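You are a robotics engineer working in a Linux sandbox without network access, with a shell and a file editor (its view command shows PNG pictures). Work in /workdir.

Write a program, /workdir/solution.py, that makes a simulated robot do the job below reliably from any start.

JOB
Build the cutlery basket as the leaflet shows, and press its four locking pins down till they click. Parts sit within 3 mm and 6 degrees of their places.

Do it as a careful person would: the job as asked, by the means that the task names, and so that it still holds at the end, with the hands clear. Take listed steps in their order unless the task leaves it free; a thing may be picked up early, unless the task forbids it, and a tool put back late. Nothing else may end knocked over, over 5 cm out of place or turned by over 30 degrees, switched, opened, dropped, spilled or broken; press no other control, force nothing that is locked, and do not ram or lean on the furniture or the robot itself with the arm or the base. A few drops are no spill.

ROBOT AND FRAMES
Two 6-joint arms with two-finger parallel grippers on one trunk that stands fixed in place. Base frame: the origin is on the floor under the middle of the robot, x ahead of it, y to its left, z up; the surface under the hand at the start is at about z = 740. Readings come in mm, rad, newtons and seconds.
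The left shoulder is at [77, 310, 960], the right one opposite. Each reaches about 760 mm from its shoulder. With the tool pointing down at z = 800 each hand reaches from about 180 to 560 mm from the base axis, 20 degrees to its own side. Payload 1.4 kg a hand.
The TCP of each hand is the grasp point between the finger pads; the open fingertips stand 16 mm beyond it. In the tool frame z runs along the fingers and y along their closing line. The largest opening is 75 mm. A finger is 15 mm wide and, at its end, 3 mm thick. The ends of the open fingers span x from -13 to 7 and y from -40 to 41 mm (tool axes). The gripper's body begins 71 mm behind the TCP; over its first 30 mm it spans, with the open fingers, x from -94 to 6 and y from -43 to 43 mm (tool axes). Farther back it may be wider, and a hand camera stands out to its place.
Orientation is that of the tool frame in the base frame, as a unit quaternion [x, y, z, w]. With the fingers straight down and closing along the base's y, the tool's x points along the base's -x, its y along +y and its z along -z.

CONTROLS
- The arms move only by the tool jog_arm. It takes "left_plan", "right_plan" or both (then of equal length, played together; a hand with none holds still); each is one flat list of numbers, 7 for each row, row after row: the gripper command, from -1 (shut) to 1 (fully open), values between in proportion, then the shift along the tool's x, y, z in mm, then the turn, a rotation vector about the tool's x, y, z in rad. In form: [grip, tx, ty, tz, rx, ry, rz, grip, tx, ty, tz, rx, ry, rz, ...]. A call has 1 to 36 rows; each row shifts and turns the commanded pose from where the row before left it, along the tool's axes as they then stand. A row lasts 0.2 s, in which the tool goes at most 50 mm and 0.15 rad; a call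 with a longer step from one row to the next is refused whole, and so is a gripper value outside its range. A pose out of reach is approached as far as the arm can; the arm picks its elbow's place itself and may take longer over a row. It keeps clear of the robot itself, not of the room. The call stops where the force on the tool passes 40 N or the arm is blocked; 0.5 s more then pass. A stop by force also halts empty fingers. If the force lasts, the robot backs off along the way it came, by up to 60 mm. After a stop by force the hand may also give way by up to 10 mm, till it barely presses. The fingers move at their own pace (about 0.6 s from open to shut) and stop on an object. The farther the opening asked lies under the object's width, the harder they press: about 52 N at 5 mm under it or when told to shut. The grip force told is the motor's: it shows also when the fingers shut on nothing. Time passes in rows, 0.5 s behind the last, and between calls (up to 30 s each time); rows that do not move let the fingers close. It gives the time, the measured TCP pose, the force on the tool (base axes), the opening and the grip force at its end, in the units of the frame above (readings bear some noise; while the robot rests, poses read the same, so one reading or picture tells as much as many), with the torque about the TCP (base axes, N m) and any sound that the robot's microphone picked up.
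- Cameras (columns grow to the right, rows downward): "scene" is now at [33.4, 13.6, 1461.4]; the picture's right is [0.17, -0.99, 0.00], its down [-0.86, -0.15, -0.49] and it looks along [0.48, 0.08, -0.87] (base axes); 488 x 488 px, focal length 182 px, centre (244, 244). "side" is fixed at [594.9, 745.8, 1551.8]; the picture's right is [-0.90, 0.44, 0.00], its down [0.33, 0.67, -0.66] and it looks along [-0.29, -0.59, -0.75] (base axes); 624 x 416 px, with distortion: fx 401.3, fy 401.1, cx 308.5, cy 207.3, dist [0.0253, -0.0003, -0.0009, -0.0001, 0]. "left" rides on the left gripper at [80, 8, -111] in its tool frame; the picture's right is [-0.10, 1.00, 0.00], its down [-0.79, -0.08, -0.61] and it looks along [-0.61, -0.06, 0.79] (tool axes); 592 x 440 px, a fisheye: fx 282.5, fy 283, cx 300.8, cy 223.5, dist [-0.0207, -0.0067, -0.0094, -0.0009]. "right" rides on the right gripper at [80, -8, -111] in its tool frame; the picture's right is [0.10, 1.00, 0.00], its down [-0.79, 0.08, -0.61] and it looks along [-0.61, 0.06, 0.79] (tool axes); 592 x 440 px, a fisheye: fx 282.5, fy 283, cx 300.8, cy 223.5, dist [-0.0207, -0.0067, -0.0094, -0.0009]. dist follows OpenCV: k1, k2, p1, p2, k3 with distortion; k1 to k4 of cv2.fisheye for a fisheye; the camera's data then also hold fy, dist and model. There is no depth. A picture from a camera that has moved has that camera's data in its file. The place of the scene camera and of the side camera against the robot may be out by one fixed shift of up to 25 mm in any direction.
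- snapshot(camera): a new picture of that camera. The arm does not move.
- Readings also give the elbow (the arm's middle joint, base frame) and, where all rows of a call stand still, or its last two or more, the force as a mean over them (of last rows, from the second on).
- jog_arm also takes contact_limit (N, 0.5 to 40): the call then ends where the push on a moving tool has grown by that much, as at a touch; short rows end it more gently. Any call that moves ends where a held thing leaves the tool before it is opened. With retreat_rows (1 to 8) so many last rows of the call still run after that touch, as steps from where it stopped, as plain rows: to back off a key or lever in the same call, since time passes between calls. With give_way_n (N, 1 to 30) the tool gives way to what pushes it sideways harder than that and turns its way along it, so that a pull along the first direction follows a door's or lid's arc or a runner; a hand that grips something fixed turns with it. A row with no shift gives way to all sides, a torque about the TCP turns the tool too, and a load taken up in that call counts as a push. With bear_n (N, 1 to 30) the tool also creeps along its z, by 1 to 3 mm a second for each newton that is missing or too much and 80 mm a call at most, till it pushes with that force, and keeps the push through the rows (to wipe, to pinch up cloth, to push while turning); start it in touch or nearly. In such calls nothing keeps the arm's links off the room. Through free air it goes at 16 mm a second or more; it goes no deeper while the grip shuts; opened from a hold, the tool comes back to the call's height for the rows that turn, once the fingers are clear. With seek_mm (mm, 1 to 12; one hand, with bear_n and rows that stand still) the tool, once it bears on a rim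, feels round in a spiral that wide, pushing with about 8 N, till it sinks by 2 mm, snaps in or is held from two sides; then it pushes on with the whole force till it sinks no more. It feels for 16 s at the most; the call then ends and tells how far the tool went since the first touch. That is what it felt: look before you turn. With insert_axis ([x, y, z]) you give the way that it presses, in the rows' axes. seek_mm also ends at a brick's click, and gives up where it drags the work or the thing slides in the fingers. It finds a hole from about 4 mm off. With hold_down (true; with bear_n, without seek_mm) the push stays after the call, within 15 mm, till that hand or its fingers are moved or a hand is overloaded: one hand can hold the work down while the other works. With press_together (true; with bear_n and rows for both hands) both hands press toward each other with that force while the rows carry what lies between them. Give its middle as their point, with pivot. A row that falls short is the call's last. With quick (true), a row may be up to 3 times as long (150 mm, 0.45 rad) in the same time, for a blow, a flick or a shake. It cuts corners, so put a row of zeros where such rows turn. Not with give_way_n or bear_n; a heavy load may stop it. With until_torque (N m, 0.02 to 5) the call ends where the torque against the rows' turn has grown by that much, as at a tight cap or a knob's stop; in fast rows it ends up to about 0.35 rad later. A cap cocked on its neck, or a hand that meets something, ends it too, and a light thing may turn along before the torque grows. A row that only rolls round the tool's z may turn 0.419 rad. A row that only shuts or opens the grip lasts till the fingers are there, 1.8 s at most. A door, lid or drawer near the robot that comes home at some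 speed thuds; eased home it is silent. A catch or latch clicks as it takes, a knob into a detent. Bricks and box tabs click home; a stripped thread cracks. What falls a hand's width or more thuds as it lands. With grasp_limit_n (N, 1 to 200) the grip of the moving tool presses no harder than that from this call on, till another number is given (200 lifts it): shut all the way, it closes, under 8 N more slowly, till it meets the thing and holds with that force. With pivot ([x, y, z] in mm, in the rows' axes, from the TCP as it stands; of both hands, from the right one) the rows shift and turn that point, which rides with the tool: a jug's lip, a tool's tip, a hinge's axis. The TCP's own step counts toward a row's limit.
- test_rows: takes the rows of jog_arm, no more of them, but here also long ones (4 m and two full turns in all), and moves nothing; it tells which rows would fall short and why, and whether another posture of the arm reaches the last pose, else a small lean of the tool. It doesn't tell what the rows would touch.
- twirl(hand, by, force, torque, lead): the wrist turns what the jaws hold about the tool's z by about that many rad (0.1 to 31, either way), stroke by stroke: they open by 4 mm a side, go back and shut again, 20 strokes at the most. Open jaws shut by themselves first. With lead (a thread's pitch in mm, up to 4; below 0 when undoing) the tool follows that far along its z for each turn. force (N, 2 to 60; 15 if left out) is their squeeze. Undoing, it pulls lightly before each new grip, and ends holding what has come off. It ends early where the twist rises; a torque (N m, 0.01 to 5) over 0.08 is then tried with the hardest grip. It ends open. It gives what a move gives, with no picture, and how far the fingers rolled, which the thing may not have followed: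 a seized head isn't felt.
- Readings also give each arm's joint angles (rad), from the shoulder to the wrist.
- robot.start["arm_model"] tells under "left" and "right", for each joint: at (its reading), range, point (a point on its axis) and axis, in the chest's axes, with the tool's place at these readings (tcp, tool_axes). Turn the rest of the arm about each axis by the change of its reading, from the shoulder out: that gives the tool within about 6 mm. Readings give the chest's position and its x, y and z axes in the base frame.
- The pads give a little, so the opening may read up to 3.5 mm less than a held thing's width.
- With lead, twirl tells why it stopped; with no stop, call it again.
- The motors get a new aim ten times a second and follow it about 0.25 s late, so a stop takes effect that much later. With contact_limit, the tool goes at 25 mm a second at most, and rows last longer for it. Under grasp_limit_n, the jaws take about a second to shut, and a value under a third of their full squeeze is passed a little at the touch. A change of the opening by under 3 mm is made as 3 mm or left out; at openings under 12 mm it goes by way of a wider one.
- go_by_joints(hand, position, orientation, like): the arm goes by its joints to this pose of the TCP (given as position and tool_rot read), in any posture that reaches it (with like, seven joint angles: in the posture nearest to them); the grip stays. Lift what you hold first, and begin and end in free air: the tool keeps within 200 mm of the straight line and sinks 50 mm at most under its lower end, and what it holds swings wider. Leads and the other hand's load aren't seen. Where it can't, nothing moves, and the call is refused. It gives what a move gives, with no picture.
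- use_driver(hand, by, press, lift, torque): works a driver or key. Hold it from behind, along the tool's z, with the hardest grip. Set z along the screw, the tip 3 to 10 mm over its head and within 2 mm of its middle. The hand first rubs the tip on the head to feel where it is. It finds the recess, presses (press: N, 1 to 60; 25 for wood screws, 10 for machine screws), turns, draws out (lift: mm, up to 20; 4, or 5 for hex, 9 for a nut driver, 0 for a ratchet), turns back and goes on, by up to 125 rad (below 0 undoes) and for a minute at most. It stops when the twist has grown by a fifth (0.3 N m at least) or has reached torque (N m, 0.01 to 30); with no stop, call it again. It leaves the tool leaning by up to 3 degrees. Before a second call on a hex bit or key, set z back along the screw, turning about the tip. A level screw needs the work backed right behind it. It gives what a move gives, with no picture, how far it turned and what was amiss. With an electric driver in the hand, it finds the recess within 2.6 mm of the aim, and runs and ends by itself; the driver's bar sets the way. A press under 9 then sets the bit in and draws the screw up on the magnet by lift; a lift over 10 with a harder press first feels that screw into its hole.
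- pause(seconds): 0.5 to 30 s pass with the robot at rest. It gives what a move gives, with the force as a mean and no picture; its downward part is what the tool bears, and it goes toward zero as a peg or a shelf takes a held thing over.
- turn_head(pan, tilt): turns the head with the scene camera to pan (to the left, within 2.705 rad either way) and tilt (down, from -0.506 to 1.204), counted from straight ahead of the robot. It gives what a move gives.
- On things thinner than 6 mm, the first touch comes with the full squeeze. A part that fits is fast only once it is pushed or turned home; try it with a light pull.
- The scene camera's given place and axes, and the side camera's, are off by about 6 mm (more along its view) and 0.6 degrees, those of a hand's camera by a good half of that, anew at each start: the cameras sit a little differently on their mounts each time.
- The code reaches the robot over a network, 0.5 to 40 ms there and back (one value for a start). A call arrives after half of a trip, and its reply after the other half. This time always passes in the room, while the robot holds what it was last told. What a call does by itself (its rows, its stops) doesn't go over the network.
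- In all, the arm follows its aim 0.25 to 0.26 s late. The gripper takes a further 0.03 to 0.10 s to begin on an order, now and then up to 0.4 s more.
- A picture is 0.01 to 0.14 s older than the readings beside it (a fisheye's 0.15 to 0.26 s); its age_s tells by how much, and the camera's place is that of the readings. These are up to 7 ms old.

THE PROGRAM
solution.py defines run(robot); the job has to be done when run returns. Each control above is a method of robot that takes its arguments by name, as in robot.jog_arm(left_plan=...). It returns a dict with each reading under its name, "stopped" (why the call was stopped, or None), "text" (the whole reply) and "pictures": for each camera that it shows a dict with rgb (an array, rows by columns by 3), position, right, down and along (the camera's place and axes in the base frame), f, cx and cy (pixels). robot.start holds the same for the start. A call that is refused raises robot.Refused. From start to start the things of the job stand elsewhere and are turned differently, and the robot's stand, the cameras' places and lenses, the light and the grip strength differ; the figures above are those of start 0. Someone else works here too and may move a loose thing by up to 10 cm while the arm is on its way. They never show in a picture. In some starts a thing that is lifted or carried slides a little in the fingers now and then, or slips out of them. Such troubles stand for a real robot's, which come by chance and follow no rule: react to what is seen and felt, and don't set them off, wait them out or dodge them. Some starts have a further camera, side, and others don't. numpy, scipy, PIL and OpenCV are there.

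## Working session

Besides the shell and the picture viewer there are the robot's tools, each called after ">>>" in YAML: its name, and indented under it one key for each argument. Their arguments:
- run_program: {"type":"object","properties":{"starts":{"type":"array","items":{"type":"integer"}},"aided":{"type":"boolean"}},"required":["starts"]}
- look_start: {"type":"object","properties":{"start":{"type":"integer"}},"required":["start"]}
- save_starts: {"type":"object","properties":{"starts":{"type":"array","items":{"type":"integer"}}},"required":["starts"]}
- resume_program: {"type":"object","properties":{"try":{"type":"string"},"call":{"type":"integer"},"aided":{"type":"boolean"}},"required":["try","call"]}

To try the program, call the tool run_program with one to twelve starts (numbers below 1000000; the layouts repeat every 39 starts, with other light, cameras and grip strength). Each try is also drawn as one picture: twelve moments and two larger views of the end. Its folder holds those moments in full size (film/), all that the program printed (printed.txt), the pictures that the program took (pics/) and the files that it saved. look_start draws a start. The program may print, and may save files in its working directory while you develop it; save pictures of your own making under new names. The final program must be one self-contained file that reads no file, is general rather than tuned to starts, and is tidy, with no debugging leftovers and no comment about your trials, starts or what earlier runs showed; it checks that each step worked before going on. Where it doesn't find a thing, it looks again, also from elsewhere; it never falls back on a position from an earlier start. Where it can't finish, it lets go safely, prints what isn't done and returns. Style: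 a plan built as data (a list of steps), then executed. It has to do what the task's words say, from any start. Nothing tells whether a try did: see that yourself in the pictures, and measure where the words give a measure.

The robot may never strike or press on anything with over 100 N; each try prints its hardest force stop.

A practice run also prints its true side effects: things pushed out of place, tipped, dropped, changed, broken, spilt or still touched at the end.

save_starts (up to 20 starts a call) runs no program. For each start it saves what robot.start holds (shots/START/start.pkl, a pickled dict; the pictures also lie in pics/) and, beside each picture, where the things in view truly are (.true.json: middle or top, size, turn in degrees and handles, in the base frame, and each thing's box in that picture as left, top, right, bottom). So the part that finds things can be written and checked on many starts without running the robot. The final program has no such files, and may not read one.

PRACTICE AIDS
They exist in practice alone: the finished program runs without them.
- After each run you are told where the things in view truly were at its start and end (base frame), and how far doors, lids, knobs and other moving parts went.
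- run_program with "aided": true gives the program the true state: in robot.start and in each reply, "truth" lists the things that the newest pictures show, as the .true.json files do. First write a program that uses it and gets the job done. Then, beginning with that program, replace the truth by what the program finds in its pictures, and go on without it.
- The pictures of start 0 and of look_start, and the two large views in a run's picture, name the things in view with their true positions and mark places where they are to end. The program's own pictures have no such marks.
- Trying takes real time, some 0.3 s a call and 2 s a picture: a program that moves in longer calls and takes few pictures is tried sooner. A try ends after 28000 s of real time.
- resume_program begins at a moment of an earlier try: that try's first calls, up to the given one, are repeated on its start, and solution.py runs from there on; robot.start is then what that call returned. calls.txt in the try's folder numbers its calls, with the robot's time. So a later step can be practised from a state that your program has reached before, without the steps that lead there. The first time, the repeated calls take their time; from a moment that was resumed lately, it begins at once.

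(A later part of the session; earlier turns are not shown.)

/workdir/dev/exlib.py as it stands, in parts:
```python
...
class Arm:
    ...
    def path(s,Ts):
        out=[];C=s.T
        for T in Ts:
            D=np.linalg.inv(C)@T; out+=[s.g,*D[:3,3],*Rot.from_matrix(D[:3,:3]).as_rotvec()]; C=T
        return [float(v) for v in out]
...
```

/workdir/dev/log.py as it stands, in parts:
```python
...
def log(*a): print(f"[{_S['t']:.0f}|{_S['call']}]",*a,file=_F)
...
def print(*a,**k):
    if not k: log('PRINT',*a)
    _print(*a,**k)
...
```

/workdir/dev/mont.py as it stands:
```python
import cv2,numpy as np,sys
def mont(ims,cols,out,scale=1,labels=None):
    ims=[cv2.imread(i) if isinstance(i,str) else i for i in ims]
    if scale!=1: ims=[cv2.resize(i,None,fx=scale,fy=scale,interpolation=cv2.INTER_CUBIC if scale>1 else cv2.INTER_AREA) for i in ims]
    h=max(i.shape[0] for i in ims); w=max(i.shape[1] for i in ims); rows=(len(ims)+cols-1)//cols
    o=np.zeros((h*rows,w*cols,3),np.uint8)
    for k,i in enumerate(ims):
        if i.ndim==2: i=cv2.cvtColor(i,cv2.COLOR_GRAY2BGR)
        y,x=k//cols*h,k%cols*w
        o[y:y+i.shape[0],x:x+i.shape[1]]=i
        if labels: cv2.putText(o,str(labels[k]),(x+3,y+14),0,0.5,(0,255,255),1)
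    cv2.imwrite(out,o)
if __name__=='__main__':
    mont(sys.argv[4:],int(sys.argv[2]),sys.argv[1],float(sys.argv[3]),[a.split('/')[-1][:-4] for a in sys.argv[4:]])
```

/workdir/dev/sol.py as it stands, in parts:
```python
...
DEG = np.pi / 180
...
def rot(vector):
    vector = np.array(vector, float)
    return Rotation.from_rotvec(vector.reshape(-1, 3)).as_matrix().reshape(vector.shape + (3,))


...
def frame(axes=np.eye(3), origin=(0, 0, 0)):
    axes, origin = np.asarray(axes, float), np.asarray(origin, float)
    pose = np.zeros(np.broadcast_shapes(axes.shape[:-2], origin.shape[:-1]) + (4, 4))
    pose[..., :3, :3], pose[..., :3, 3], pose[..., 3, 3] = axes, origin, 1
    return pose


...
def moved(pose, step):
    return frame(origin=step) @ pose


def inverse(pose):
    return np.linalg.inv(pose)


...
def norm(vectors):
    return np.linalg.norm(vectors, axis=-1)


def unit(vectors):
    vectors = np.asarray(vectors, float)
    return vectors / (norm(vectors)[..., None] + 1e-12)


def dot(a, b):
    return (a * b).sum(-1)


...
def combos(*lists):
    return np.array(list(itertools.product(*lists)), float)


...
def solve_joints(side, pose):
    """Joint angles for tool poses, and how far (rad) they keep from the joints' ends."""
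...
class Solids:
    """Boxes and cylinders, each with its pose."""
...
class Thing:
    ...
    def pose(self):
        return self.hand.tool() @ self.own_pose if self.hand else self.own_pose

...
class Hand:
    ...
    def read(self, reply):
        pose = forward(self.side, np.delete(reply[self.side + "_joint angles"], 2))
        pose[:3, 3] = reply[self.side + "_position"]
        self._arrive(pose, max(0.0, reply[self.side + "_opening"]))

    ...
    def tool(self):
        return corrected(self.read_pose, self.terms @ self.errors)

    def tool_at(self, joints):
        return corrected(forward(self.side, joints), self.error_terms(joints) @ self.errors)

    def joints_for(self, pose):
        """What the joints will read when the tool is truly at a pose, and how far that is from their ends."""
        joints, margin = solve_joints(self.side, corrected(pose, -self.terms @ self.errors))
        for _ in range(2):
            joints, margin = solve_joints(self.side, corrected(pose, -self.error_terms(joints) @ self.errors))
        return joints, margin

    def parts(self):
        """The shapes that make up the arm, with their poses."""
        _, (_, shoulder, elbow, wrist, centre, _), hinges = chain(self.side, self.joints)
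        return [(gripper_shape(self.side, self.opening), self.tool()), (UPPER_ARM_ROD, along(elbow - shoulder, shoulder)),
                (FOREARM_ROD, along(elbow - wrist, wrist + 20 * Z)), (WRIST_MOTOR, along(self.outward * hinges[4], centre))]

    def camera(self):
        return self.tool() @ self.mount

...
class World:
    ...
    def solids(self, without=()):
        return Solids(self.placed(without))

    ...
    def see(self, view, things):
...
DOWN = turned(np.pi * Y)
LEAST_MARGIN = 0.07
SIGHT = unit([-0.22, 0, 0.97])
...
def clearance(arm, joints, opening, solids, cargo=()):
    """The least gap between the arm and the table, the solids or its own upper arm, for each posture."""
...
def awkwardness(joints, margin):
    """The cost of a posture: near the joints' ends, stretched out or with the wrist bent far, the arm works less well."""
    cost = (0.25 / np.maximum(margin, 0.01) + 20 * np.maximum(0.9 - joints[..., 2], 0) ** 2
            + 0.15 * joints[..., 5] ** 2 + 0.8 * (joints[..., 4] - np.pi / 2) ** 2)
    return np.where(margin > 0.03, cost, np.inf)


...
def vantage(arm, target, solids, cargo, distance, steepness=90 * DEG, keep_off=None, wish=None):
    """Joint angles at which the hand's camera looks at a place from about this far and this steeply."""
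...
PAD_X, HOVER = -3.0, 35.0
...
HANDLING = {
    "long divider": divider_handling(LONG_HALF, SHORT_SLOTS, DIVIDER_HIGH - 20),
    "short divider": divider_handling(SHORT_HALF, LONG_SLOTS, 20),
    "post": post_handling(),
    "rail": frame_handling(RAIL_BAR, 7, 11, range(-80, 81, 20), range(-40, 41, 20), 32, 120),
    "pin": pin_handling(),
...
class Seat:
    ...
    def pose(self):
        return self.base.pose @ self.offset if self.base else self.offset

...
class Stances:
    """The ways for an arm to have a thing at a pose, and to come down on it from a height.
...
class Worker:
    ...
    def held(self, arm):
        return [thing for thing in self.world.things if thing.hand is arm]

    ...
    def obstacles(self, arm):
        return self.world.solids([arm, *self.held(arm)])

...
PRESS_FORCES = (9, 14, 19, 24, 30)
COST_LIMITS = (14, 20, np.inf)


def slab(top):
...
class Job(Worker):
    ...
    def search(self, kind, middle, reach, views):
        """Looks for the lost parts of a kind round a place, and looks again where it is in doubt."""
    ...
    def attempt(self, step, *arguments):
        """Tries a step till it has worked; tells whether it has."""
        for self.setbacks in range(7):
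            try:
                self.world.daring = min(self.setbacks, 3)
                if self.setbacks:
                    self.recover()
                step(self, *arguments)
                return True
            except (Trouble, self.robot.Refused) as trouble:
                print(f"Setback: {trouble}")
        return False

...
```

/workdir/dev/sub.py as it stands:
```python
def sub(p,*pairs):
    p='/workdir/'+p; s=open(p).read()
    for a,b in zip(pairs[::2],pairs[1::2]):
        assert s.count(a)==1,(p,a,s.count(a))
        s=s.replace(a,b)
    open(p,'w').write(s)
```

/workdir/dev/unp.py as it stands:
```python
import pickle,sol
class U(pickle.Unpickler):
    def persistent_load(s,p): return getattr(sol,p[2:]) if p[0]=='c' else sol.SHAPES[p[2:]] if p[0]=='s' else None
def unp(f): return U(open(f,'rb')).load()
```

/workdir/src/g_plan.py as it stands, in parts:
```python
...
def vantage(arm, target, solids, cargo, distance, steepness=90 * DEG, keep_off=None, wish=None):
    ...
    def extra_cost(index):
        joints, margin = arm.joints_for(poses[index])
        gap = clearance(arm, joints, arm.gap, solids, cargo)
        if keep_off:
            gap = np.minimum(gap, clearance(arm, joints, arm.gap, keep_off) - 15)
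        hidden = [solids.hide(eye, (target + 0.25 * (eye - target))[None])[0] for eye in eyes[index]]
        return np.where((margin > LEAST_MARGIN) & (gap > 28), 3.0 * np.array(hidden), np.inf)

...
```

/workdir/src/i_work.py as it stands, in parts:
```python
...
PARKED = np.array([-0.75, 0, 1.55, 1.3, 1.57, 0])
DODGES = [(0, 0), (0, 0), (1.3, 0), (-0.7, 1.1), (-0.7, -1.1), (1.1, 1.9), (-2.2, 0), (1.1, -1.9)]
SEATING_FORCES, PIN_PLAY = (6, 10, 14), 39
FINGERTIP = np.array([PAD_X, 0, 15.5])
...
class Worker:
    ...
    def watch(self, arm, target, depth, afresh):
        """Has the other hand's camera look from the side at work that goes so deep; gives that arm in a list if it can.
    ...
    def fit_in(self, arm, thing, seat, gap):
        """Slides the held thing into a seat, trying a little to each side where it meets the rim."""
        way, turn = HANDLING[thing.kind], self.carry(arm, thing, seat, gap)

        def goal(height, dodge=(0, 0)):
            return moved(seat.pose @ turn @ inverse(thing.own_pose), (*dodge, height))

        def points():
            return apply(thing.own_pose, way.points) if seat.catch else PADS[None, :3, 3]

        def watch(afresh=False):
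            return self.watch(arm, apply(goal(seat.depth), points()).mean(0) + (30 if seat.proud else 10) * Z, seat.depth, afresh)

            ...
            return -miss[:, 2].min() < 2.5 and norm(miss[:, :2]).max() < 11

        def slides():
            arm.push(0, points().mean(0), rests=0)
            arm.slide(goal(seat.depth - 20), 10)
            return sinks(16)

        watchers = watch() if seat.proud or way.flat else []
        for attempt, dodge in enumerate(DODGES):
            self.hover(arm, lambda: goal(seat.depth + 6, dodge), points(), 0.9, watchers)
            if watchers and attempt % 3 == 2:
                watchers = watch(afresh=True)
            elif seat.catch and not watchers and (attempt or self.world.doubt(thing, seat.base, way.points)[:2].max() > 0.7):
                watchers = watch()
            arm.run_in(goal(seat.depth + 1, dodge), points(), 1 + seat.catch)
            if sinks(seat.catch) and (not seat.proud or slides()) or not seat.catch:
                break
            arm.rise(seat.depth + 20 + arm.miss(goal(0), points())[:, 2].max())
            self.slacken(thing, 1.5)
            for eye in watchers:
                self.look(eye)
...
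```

View /tmp/m.png

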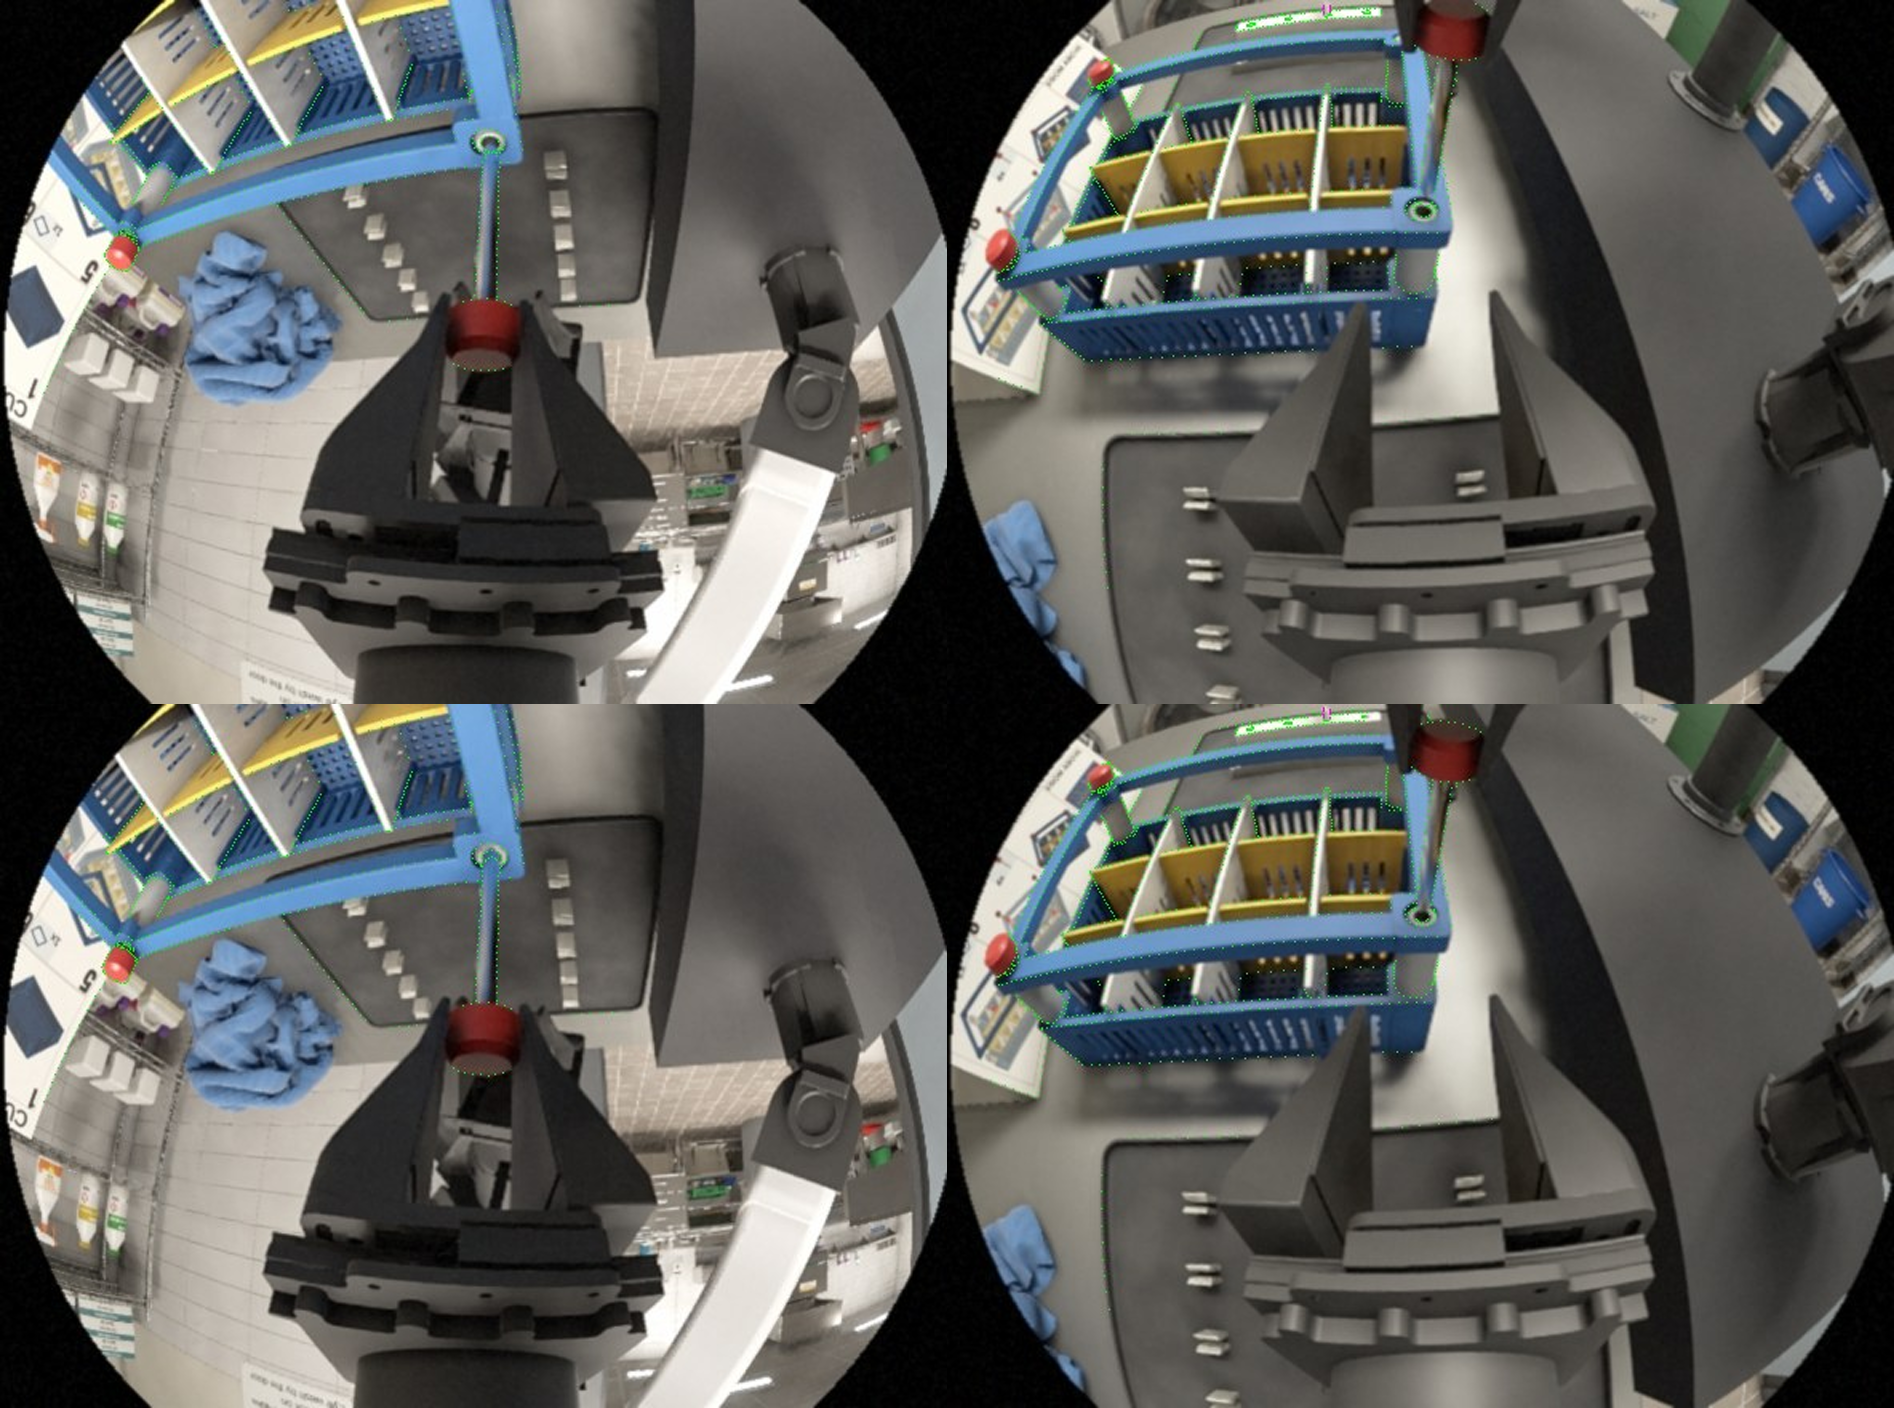

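```bash
cd /workdir/dev; ls ../runs/032_start130/*.pkl; cat > t47.py <<'E'
from rp2 import *
import sol
J=unp('/workdir/runs/032_start130/job591.pkl'); arm=J.right; o=J.left
pin=J.held(arm)[0]; seat=arm.errand.seat
target=seat.pose[:3,3]+(seat.depth+30)*Z
own=unit((target-arm.camera()[:3,3])*[1,1,0]); print(own,target,arm.tool()[:3,2])
lower = Solids([(shape, moved(pose, -drop * Z)) for shape, pose in arm.parts() for drop in np.linspace(-35, seat.depth + 15, 4)])
for w in (2,4,8,16,50):
  for st in (40,):
    q=vantage(o,target,J.obstacles(o),[],230,steepness=st*DEG,keep_off=lower,wish=lambda s:w*dot(s,own)**2)
    cam=o.tool_at(q)@o.mount; s=target-cam[:3,3]
    print(w,unit(s),norm(s),dot(unit(s*[1,1,0]),own),q)
way=HANDLING['pin']
S=Stances(arm,seat.pose,way.upright_turns,inverse(pin.own_pose)[None],[40],seat.depth+HOVER,J.world.solids([*J.arms,pin]))
for c,p in zip(S.costs[0],S.poses[0]):
    if c<np.inf: print(round(c,2),p[:3,2],unit((target-(p@arm.mount)[:3,3])*[1,1,0]))
E
python3 t47.py; cd ..; grep -c "won't go in" runs/02[5-9]*/log.txt runs/03*/log.txt | grep -v ":0"
```

```text
../runs/032_start130/job591.pkl
../runs/032_start130/job673.pkl
../runs/032_start130/job760.pkl
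../runs/032_start130/job917.pkl
[ 0.26  0.97 -0.  ] [260.06 169.55 900.11] [ 0.15  0.41 -0.9 ]
runs/025_start82/log.txt:2
runs/025_start84/log.txt:1
runs/032_start130/log.txt:4Traceback (most recent call last):
  File "/workdir/dev/t47.py", line 11, in <module>
    cam=o.tool_at(q)@o.mount; s=target-cam[:3,3]
        ~~~~~~~~~^^^
  File "/workdir/dev/sol.py", line 786, in tool_at
    return corrected(forward(self.side, joints), self.error_terms(joints) @ self.errors)
                     ~~~~~~~^^^^^^^^^^^^^^^^^^^
  File "/workdir/dev/sol.py", line 157, in forward
    return chain(side, q)[0]
           ~~~~~^^^^^^^^^
  File "/workdir/dev/sol.py", line 137, in chain
    q = np.moveaxis(np.asarray(q, float), -1, 0)
    source = normalize_axis_tuple(source, a.ndim, 'source')
    axis = tuple(normalize_axis_index(ax, ndim, argname) for ax in axis)
    axis = tuple(normalize_axis_index(ax, ndim, argname) for ax in axis)
                 ~~~~~~~~~~~~~~~~~~~~^^^^^^^^^^^^^^^^^^^
numpy.exceptions.AxisError: source: axis -1 is out of bounds for array of dimension 0
```

```bash
cd /workdir/dev; sed -n '470,600p' ../runs/032_start130/log.txt | grep -o "v[0-9]* [lr]\|PRINT.*\|run 9\|FIT.*" | awk '{printf "%s; ", $0}' | cut -c1-1500; echo; cat >> t47.py <<'E'
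E
python3 - <<'E'
s=open('t47.py').read()
s=s.replace("    cam=o.tool_at","    if q is None: print(w,None); continue\n    cam=o.tool_at")
s+='''
def allv(arm,target,solids,distance,keep_off,g1=28,g2=15):
    tilts, headings, rolls, spans = combos(np.arange(0, 76, 12) * DEG, np.arange(0, 360, 24) * DEG,np.arange(0, 360, 30) * DEG, np.array([0.85, 1, 1.2, 1.5, 1.9]) * distance).T
    axes = rot(tilts[:, None] * np.stack([np.cos(headings), np.sin(headings), 0 * tilts], -1)) @ rot(rolls[:, None] * Z) @ DOWN[:3, :3]
    sights = axes @ SIGHT; eyes = target - spans[:, None] * sights
    poses = frame(axes, eyes - axes @ arm.mount[:3, 3]); joints, margins = solve_joints(arm.side, poses)
    costs = (awkwardness(joints, margins) + 6 * np.log(spans / distance) ** 2 + 6 * (np.arcsin(-sights[:, 2]) - 40*DEG) ** 2)
    ok=np.nonzero(costs<np.inf)[0]; print(len(ok)); ok=ok[np.argsort(costs[ok])]
    j,m=arm.joints_for(poses[ok])
    ga=np.concatenate([clearance(arm,j[i:i+100],arm.gap,solids) for i in range(0,len(j),100)]); gb=np.concatenate([clearance(arm,j[i:i+100],arm.gap,keep_off) for i in range(0,len(j),100)])
    good=(m>LEAST_MARGIN)&(ga>g1)&(gb>g1+g2); print(good.sum(),(ga>g1).sum(),(gb>g1+g2).sum())
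    for r in np.nonzero(good)[0][:14]: k=ok[r]; print(r,round(costs[k],1),sights[k],spans[k],round(dot(sights[k],own),2),round(ga[r]),round(gb[r]))
allv(o,target,J.obstacles(o),230,lower)
'''
open('t47.py','w').write(s)
E
python3 t47.py
```

```text
v223 r; v224 r; v225 r; run 9; v226 r; v227 r; run 9; v228 r; v229 r; v230 r; run 9; v231 r; v232 r; v233 r; v234 r; v235 r; v236 r; run 9; v237 r; PRINT Setback: the pin won't go in; FIT pin seat [260.1 169.5 799.1] basket; v238 r; v239 r; v240 r; v241 r; v242 r; v243 r; run 9; v244 r; v245 r; run 9; v246 r; v247 r; run 9; v248 r; v249 r; v250 r; v251 r; v252 r; v253 r; run 9; v254 r; v255 r; v256 r; v257 r; v258 r; run 9; v259 r; v260 r; run 9; v261 r; v262 r; v263 r; run 9; v264 r; v265 r; v266 r; v267 r; run 9; v268 r; PRINT Setback: the pin won't go in; FIT pin seat [260.5 169.2 799.3] basket; v269 r; v270 l; v271 r; v272 l; v273 r; v274 l; v275 r; v276 l; v277 r; v278 l; v279 r; v280 l; run 9; v281 r; v282 l; v283 l; 

[ 0.26  0.97 -0.  ] [260.06 169.55 900.11] [ 0.15  0.41 -0.9 ]
2 None
4 None
8 None
16 None
50 None
1.46 [ 0.32  0.28 -0.9 ] [ 0.71  0.7  -0.  ]
0.83 [ 0.24  0.35 -0.9 ] [ 0.5   0.86 -0.  ]
0.74 [ 0.14  0.4  -0.9 ] [ 0.26  0.96 -0.  ]
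0.98 [ 0.04  0.43 -0.9 ] [ 0.01  1.   -0.  ]
2.38 [-0.08  0.42 -0.9 ] [-0.25  0.97 -0.  ]
1191
0 29 8
```

```bash
cd /workdir; cat > dev/st3.py <<'E'
import glob,re,collections
rows=[]
for f in sorted(glob.glob('runs/02[5-9]*/log.txt')+glob.glob('runs/03*/log.txt')):
    cur=None
    for l in open(f):
        if ' TAKE ' in l: side=l.split()[4 if 'divider' in l else 3]; cur=None
        if ' PRESS ' in l or 'PRINT' in l: cur=None
        m=re.search(r'\] FIT (.*) seat \[(.*)\] (.*)',l)
        if m: cur=dict(f=f.split('/')[1],kind=m[1],p=[round(float(x)) for x in m[2].split()],base=m[3],side=side,n=0,w=0); rows.append(cur)
        elif cur:
            if re.search(r'run (9|8) ',l): cur['n']+=1
            m=re.search(r'\]   v[\d/]+ ([lr])',l)
            if m and m[1]!=cur['side'][0] and not cur['n']: cur['w']+=1
for k in ('long divider','short divider','post','rail','pin'):
    R=[r for r in rows if r['kind']==k and r['base']=='basket']
    print(k,sorted(collections.Counter(r['n'] for r in R).items()),'no watcher',sum(r['w']==0 for r in R))
for r in rows:
    if r['base']=='basket' and (r['n']>3 or r['kind']=='pin' and r['w']==0): print(*r.values())
print(sorted((r['p'][0],r['p'][1],r['side'][0],r['n']) for r in rows if r['kind']=='pin' and r['p'][1]>110 and r['p'][0]<320))
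E
python3 dev/st3.py
```

```text
long divider [(0, 125)] no watcher 5
short divider [(0, 182)] no watcher 2
post [(0, 3), (1, 220), (2, 15), (5, 1)] no watcher 234
rail [(1, 50), (2, 8), (3, 1)] no watcher 0
pin [(0, 10), (1, 205), (2, 19), (3, 10), (5, 1), (8, 6)] no watcher 10
025_start39 pin [252, 108, 799] basket right 8 4
025_start79 pin [271, -99, 798] basket right 0 0
025_start85 pin [484, -106, 799] basket right 0 0
025_start89 post [546, 137, 834] basket right 5 0
026_start90 pin [428, -64, 798] basket right 0 0
026_start91 pin [259, 169, 799] basket right 8 2
026_start96 pin [320, -220, 799] basket right 0 0
031_start131 pin [256, 17, 799] basket right 0 0
031_start131 pin [256, 18, 799] basket right 0 0
032_start123 pin [275, -155, 799] basket right 5 2
032_start129 pin [246, 188, 799] basket right 1 0
032_start130 pin [259, 169, 798] basket right 8 3
032_start130 pin [260, 170, 799] basket right 8 0
032_start130 pin [260, 169, 799] basket right 8 6
032_start130 pin [260, 169, 800] basket right 8 6
032_start131 pin [507, 35, 798] basket right 0 0
032_start131 pin [257, 18, 799] basket right 0 0
[(240, 124, 'r', 1), (242, 185, 'r', 1), (246, 188, 'r', 1), (255, 168, 'r', 1), (258, 111, 'r', 1), (259, 169, 'r', 8), (259, 169, 'r', 8), (260, 114, 'r', 1), (260, 169, 'r', 1), (260, 169, 'r', 8), (260, 169, 'r', 8), (260, 170, 'r', 8), (268, 122, 'r', 1), (272, 180, 'r', 1), (276, 172, 'r', 1), (291, 192, 'r', 2), (292, 192, 'r', 1), (293, 157, 'r', 1), (304, 147, 'r', 1), (304, 147, 'r', 1), (306, 138, 'r', 1), (314, 144, 'r', 1), (315, 194, 'r', 1), (317, 135, 'r', 1), (317, 149, 'r', 1)]
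```

```bash
cd /workdir; python3 - <<'E'
import sys; sys.path.insert(0,'dev')
from sub import sub
sub('src/i_work.py','''DODGES = [(0, 0), (0, 0), (1.3, 0), (-0.7, 1.1), (-0.7, -1.1), (1.1, 1.9), (-2.2, 0), (1.1, -1.9)]
''','''DODGES = np.array([(0, 0), (0, 0), (1.5, 0.6), (-1.5, -0.6), (3, -0.6), (-3, 0.6), (0, 1.6), (0, -1.6), (4.8, 0), (-4.8, 0)])
''','''        """Slides the held thing into a seat, trying a little to each side where it meets the rim."""
''','''        """Slides the held thing into a seat, trying a little to each side where it meets the rim.

        A round thing is tried farther along the pads, since its lean that way is hard to see."""
''','''        for attempt, dodge in enumerate(DODGES):
''','''        closing = arm.tool()[:3, 1]
        for attempt, dodge in enumerate(DODGES @ [np.cross(Z, closing)[:2] * (0.45 if way.flat else 1), closing[:2]]):
''','''                watchers = watch(afresh=True)
''','''                watchers = watch(afresh=True) or watchers
''')
sub('src/g_plan.py','(gap > 28)','(gap > 28 - 3 * arm.world.daring)')
E
grep -l "Not done" runs/02[0-9]*/log.txt runs/03*/log.txt | while read f; do echo $f $(grep "Not done" $f | cut -c1-70) "|" $(grep "PRINT Setback" $f | tail -1 | cut -c1-90); done; echo; grep -h "left the tool" -A3 runs/02[2-9]*/log.txt runs/03*/log.txt | grep -o "SEEK [a-z ]*" | sort | uniq -c; ls -d runs/02[2-9]* runs/03* | wc -l
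```

```text
runs/020_start21/log.txt [1388|799] PRINT Not done: press pin 2 of 4 till it clicks; press pin | [1388|799] PRINT Setback: the pin isn't where it was
runs/020_start48/log.txt [1020|508] PRINT Not done: fit post 4 of 4; fit rail 1 of 1; fit pin 1 | [1020|508] PRINT Setback: no hand can take a post to its seat
runs/020_start5/log.txt [789|416] PRINT Not done: fit short divider 3 of 3; fit post 1 of 4; f | [789|416] PRINT Setback: the short divider isn't where it was
runs/020_start51/log.txt [880|500] PRINT Not done: fit long divider 2 of 2; fit short divider 1 | [880|500] PRINT Setback: the long divider is lost
runs/020_start76/log.txt [1638|848] PRINT Not done: check the basket; take the hands away | [1638|848] PRINT Setback: a pin is out of its seat
runs/020_start9/log.txt [1183|543] PRINT Not done: fit post 4 of 4; fit rail 1 of 1; fit pin 1 | [1183|544] PRINT Setback: row 8 steps farther than a row can; nothing moved
runs/022_start44/log.txt [1362|715] PRINT Not done: fit pin 4 of 4; press pin 1 of 4 till it cl | [1362|715] PRINT Setback: the fingers have missed the pin
runs/022_start59/log.txt [1318|887] PRINT Not done: fit post 4 of 4; fit rail 1 of 1; fit pin 1 | [1318|887] PRINT Setback: the post doesn't go right down
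runs/022_start9/log.txt [1305|685] PRINT Not done: fit pin 1 of 4; fit pin 2 of 4; fit pin 3 o | [1305|685] PRINT Setback: the basket is lost
runs/023_start45/log.txt [750|331] PRINT Not done: fit short divider 3 of 3 | [750|331] PRINT Setback: the fingers don't get round the short divider
runs/023_start49/log.txt [835|477] PRINT Not done: fit short divider 1 of 3; fit short divider | [835|477] PRINT Setback: the short divider isn't where it was
runs/023_start56/log.txt [526|263] PRINT Not done: fit short divider 2 of 3; fit short divider | [526|263] PRINT Setback: the divider tray is lost
runs/024_start65/log.txt [488|251] PRINT Not done: fit long divider 1 of 2; fit long divider 2 | [488|251] PRINT Setback: the basket is lost
runs/024_start72/log.txt [302|145] PRINT Not done: fit long divider 1 of 2; fit long divider 2 | [302|145] PRINT Setback: the basket is lost
runs/027_start104/log.txt [1225|726] PRINT Not done: press pin 1 of 4 till it clicks; press pin | [1225|726] PRINT Setback: a pin hasn't clicked
runs/031_start129/log.txt [858|450] PRINT Not done: fit short divider 3 of 3; fit post 1 of 4; f | [858|450] PRINT Setback: the fingers don't get round the short divider
runs/031_start131/log.txt [1495|816] PRINT Not done: fit pin 4 of 4; press pin 1 of 4 till it cl | [1495|816] PRINT Setback: the basket is lost

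      6 SEEK long divider 
      6 SEEK pin 
      5 SEEK post 
      1 SEEK rail 
      4 SEEK short divider 
99
```

```bash
cd /workdir; for d in 023_start45 023_start49 020_start5 020_start51; do echo == $d; grep "flat\|FOUND\|PRINT\|SEEK" runs/$d/log.txt | head -8 | cut -c1-170; done; for f in runs/02[5-9]*/log.txt runs/03*/log.txt; do grep -H "  flat" $f | cut -c1-150; done
```

```text
== 023_start45
[310|162] PRINT Setback: dropped for the test
[314|166] SEEK short divider [394.4  93.4 853.1]
[361|186]   flat [(0.85, [408.0, 160.0, 748.0], [0.0, -0.45, 0.89])]
[361|186] FOUND short divider [408.2 160.2 746.7]
[361|186] SEEK post [ 469.  -309.   739.9]
[437|209] PRINT Setback: a post isn't found
[460|213] SEEK post [ 469.  -309.   739.9]
[484|227] FOUND post [ 277.6 -248.2  788.8]
== 023_start49
[229|119] PRINT Setback: dropped for the test
[233|123] SEEK long divider [402.9  -2.5 842.3]
[279|143]   flat [(0.89, [418.0, 52.0, 823.0], [-0.05, -1.0, -0.04])]
[279|143] FOUND long divider [417.9  52.3 822.9]
[279|143] SEEK post [ 496.2 -348.9  739.9]
[316|158] FOUND post [ 657.5 -404.1  775.7]
[504|252] PRINT Setback: the short divider isn't where it was
[508|256] SEEK short divider [ 390.2 -116.7  742.2]
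== 020_start5
[226|92] PRINT Setback: the left arm can't reach the seat of the post
[230|96] PRINT Setback: the left arm can't reach the seat of the post
[234|100] PRINT Setback: the left arm can't reach the seat of the post
[512|247] PRINT Setback: the left arm was stopped in row 10 (left hand): the held thing left the tool; the commanded pose is now the measured one
[515|251] SEEK short divider [429.1 226.7 842. ]
[537|263] FOUND short divider [337.7 367.1 747.8]
[554|270] PRINT Setback: the left arm can't reach the seat of the short divider
[556|273] PRINT Setback: the left arm can't reach the seat of the short divider
== 020_start51
[310|110] PRINT Setback: the left arm can't reach its goal
[449|187] PRINT Setback: the left arm was stopped in row 20 (left hand): the held thing left the tool; the commanded pose is now the measured one
[453|191] SEEK long divider [301.   62.1 844.6]
[466|199] PRINT Setback: the long divider is lost
[472|203] SEEK long divider [300.9  62.  844.7]
[488|211] FOUND long divider [366.5  67.3 748.7]
[629|316] PRINT Setback: the long divider won't go in
[660|337] PRINT Setback: the left arm was stopped in row 1 (left hand): the force on the tool passed its limit at 40 N (the readings are from after the stop); the command
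runs/031_start122/log.txt:[361|163]   flat [(0.89, [388.0, 108.0, 791.0], [0.31, 0.95, -0.05])]
runs/031_start128/log.txt:[504|268]   flat [(0.88, [529.0, 242.0, 760.0], [-0.0, -0.97, -0.23])]
runs/031_start129/log.txt:[679|350]   flat [(0.78, [392.0, 403.0, 747.0], [0.0, -0.84, 0.54])]
```

```bash
cd /workdir; d=023_start45; grep -n "TAKE\|PRINT\|run 22" runs/$d/log.txt | sed -n '/dropped/,$p' | head -24 | cut -c1-200; n=$(grep -A3 "TAKE short" runs/$d/log.txt | grep -o "v[0-9]*" | tail -3 | head -1); echo $n; cd runs/$d; a=$(grep -B8 "  flat" log.txt | grep -o " v[0-9]* " | tr -d ' v' | head -8 | awk '{printf "v%03d.jpg ",$1}'); python3 ../../dev/mont.py /tmp/m.png 4 0.8 $a; cat ../../dev/drop.py | head -40; ls *.pkl; grep -n "SEEK\|FOUND\|PRINT\|sweep" ../032_start127/log.txt | cut -c1-140
```

```text
135:[310|162] PRINT Setback: dropped for the test
169:[437|209] PRINT Setback: a post isn't found
185:[484|227] TAKE short divider left cost 8.0 at [408.  160.6 746.7] tool z [0.01, -0.74, -0.67] phi 0 grip [-66.8  -9.5  19.4] 65.69999999999999 q [ 0.1  0.8  1.6  0.6  0.7 -1.3]
197:[529|241]   run 22 [ -4.9  -4.7 -11.4] 
198:[529|241] PRINT Setback: the fingers don't get round the short divider
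201:[534|246] TAKE short divider left cost 10.9 at [408.3 160.2 746. ] tool z [0.01, -0.54, -0.84] phi 0 grip [66.8 -6.3 27.1] 65.69999999999999 q [0.1 0.6 2.3 0.3 1.  1.7]
214:[561|260]   run 22 [ 2.1  3.4 -2. ] 
216:[562|261] PRINT Setback: the fingers have missed the short divider
219:[570|267] TAKE short divider left cost 11.9 at [407.  163.3 746.6] tool z [0.01, -0.72, -0.69] phi 0 grip [-66.8  -9.5  19.4] 65.69999999999999 q [ 0.1  0.8  1.6  0.6  0.8 -1.3]
222:[579|270] PRINT Setback: the short divider isn't where it was
239:[647|296] PRINT Setback: a short divider isn't found
258:[729|324] TAKE short divider left cost 10.7 at [396.7 182.4 766.3] tool z [0.03, 0.06, -1.0] phi 180 grip [-66.8  -9.5  20.6] 65.69999999999999 q [0.3 0.8 1.6 0.8 1.6 1.8]
265:[750|331]   run 22 [ 0.9 -0.8 -8.8] 
266:[750|331] PRINT Setback: the fingers don't get round the short divider
267:[750|331] PRINT Not done: fit short divider 3 of 3
268:[755|332] PRINT 754.7 118 1010
v


# ---- dev: lets go of a part on the way
_D={'armed':False,'n':0,'done':False}
def _seed(J): return np.random.default_rng(int(abs(J.robot.start['left_position'][0])*100)+int(abs(J.robot.start['right_position'][1])*10))
_carry=Worker.carry
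def carry(s,arm,thing,seat,gap):
    if DROP_KIND(thing.kind) and not _D['done']:
        rng=_seed(s); which=rng.integers(DROP_COUNT); share=rng.uniform(.15,.9)
        if _D['n']==which:
            _D['done']=True; play=arm.play
            def cut(aims,rests=1):
                arm.play=play; del arm.play
                aims=np.array(aims); p=forward(arm.side,aims)[:,:3,3]; d=np.cumsum([0,*norm(np.diff(p,axis=0))]); k=max(1,int(np.searchsorted(d,share*d[-1])))
                spy=s.robot; jog=spy.r.jog_arm
                class R:
                    def __getattr__(_,n): return getattr(real,n)
                    def jog_arm(_,**kw):
                        rows=np.reshape(kw[arm.side+'_plan'],(-1,7)); rows[-3:,0]=2*(arm.errand.width+9)/75-1
                        return real.jog_arm(**{arm.side+'_plan':rows.ravel().tolist()})
                real=spy.r; spy.r=R()
                try: arm.play(aims[:k+2][-35:] if k<33 else aims[:k+2],0)
                finally: spy.r=real
                log('DROP',thing.kind,_D['n'],round(share,2),thing.place); arm.adopt(arm.joints); arm.gap=arm.errand.width+9
                raise Trouble('dropped for the test')
            s.park(s.other(arm)); arm.play=cut
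        _D['n']+=1
    return _carry(s,arm,thing,seat,gap)
Worker.carry=carry
job162.pkl
job209.pkl
job241.pkl
job261.pkl
job270.pkl
job296.pkl
145:[342|172] PRINT Setback: the left arm was stopped in row 7 (left hand): the held thing left the tool; the commanded pose is now the meas
148:[346|176] SEEK long divider [506.1 161.1 793.2]
153:[362|184]   sweep long divider 0 True [509.6 164.6 748.6] 0.85
154:[362|184] FOUND long divider [509.6 162.6 746.4]
163:[378|192] PRINT Setback: the left arm was stopped in row 8 (left hand): the held thing left the tool; the commanded pose is now the meas
166:[382|196] SEEK long divider [570.2 138.  946.8]
171:[398|204]   sweep long divider 0 True [516.8 141.  765.8] 0.58
172:[398|204] FOUND long divider [520.4 139.2 763.1]
599:[1218|709] PRINT The basket is built and its four pins are locked.
600:[1218|709] PRINT 1217.9 257 2410
```

View /tmp/m.png

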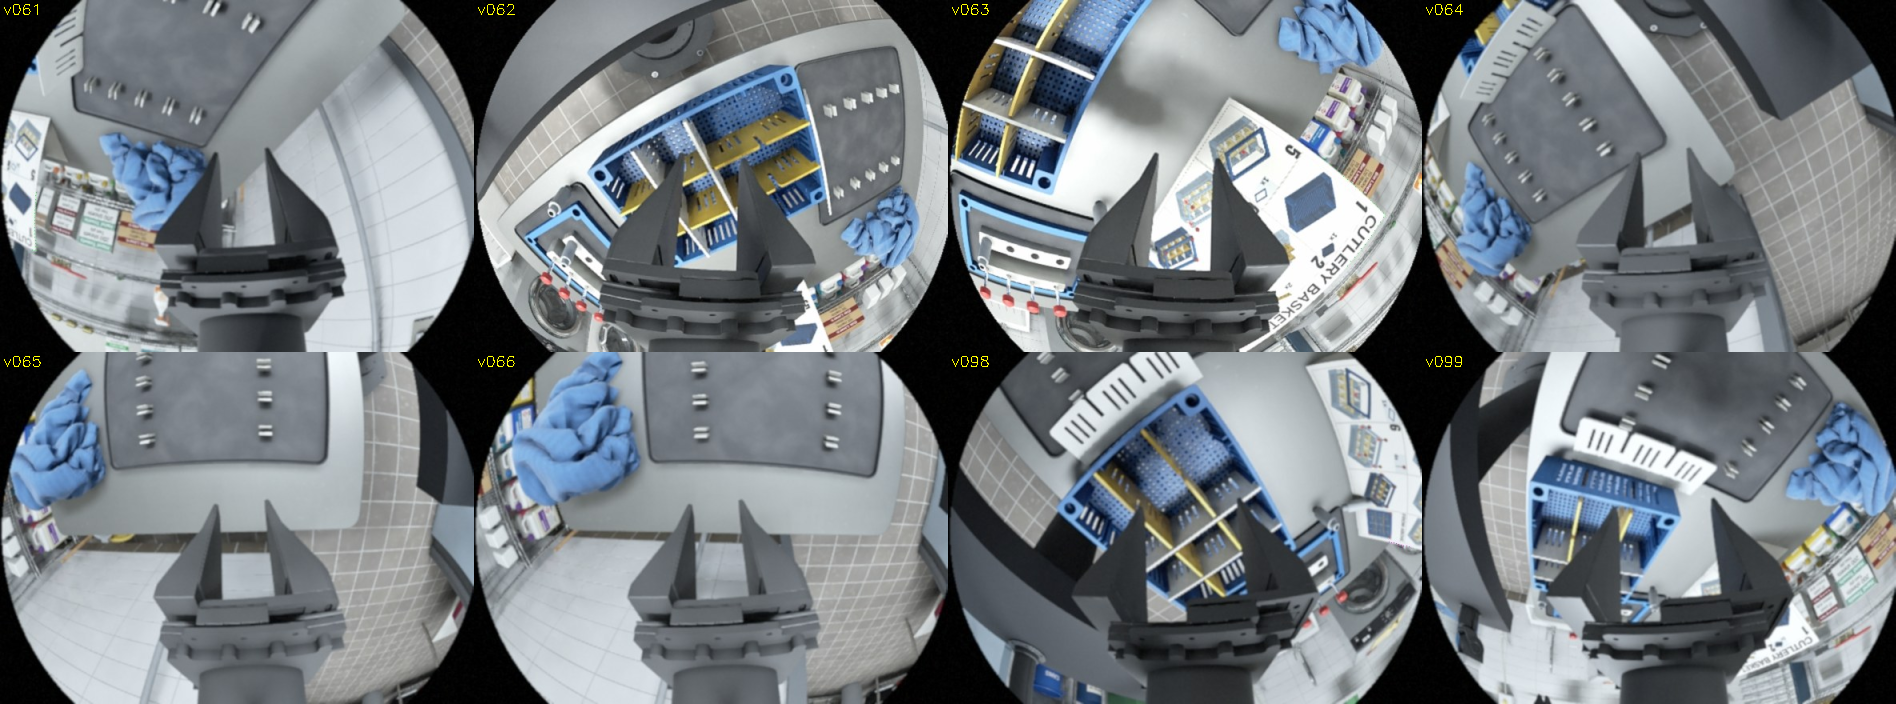

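```bash
cd /workdir; python3 - <<'E'
import sys; sys.path.insert(0,'dev')
from sub import sub
sub('src/j_job.py','for self.setbacks in range(7):','for self.setbacks in range(MOST_TRIES):','COST_LIMITS = (14, 20, np.inf)\n','COST_LIMITS = (14, 20, np.inf)\nMOST_TRIES = 10\n')
E
dev/build.sh dev/log.py; python3 -m pyflakes dev/sol.py 2>&1 | head; sed -n '/def fit_in/,/arm.heard = ""/p' src/i_work.py; cat dev/fake.py | head -30; cp -r src old/src_b12
```

```text
python3.13: No module named pyflakes
    def fit_in(self, arm, thing, seat, gap):
        """Slides the held thing into a seat, trying a little to each side where it meets the rim.

        A round thing is tried farther along the pads, since its lean that way is hard to see."""
        way, turn = HANDLING[thing.kind], self.carry(arm, thing, seat, gap)

        def goal(height, dodge=(0, 0)):
            return moved(seat.pose @ turn @ inverse(thing.own_pose), (*dodge, height))

        def points():
            return apply(thing.own_pose, way.points) if seat.catch else PADS[None, :3, 3]

        def watch(afresh=False):
            return self.watch(arm, apply(goal(seat.depth), points()).mean(0) + (30 if seat.proud else 10) * Z, seat.depth, afresh)

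        def sinks(depth):
            arm.push(3, points().mean(0))
            self.slacken(thing, 0.5)
            if seat.base:
                self.world.loosen(seat.base, doubts(0.6, 0.05, 0.0003, 0.003))
            for eye in [arm] + watchers:
                self.look(eye)
            miss = arm.miss(goal(seat.depth - depth), points())
            return -miss[:, 2].min() < 2.5 and norm(miss[:, :2]).max() < 11

        def slides():
            arm.push(0, points().mean(0), rests=0)
            arm.slide(goal(seat.depth - 20), 10)
            return sinks(16)

        watchers = watch() if seat.proud or way.flat else []
        closing = arm.tool()[:3, 1]
        for attempt, dodge in enumerate(DODGES @ [np.cross(Z, closing)[:2] * (0.45 if way.flat else 1), closing[:2]]):
            self.hover(arm, lambda: goal(seat.depth + 6, dodge), points(), 0.9, watchers)
            if watchers and attempt % 3 == 2:
                watchers = watch(afresh=True) or watchers
            elif seat.catch and not watchers and (attempt or self.world.doubt(thing, seat.base, way.points)[:2].max() > 0.7):
                watchers = watch()
            arm.run_in(goal(seat.depth + 1, dodge), points(), 1 + seat.catch)
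            if sinks(seat.catch) and (not seat.proud or slides()) or not seat.catch:
                break
            arm.rise(seat.depth + 20 + arm.miss(goal(0), points())[:, 2].max())
            self.slacken(thing, 1.5)
            for eye in watchers:
                self.look(eye)
        else:
            raise Trouble(f"the {thing.kind} won't go in")
        arm.heard = ""
"""An ideal stand-in for the robot, for planning tests."""
import sys,pickle; sys.path.insert(0,'/workdir/dev')
from sol import *
class Fake:
    def __init__(s,start):
        s.Refused=KeyError; s.start=pickle.load(open(f'/workdir/shots/{start}/start.pkl','rb')); s.t=0; s.open={'left':75,'right':75}
        s.T={k:forward(k,np.delete(s.start[k+'_joint angles'],2)) for k in s.open}
        from ds import truth_of
        s.start['truth']=truth_of(start)
    def reply(s):
        r={'stopped':None,'text':'','t':round(s.t,1)}
        for k,T in s.T.items(): r.update({k+'_position':T[:3,3].copy(),k+'_joint angles':np.insert(solve_joints(k,T)[0],2,0),k+'_opening':s.open[k]})
        return r
    def go_by_joints(s,**k): return s.reply()
    def snapshot(s,camera): return {'pictures':s.start['pictures']}
    def jog_arm(s,**k):
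        for side in s.T:
            if side+'_plan' in k:
                for r in np.reshape(k[side+'_plan'],(-1,7)):
                    assert norm(r[1:4])<=50 and norm(r[4:])<=.15
                    s.T[side]=nudged(s.T[side],r[1:]); s.open[side]=37.5*(r[0]+1); s.t+=.2
        s.t+=.5; return s.reply()
def true_job(s):
    from ds import truth_of,tpose
    J=Job(Fake(s)); w=J.world
    for t in truth_of(s):
        k,P=tpose(t)
        if k and k not in ('rail tray','pin','divider tray'): w.add(k,P,np.ones(6))
    J.basket,J.rail=w.of('basket')[0],w.of('rail')[0]
    J.rail_tray=w.add('rail tray',J.rail.pose@at(0,0,-4),np.ones(6))
```

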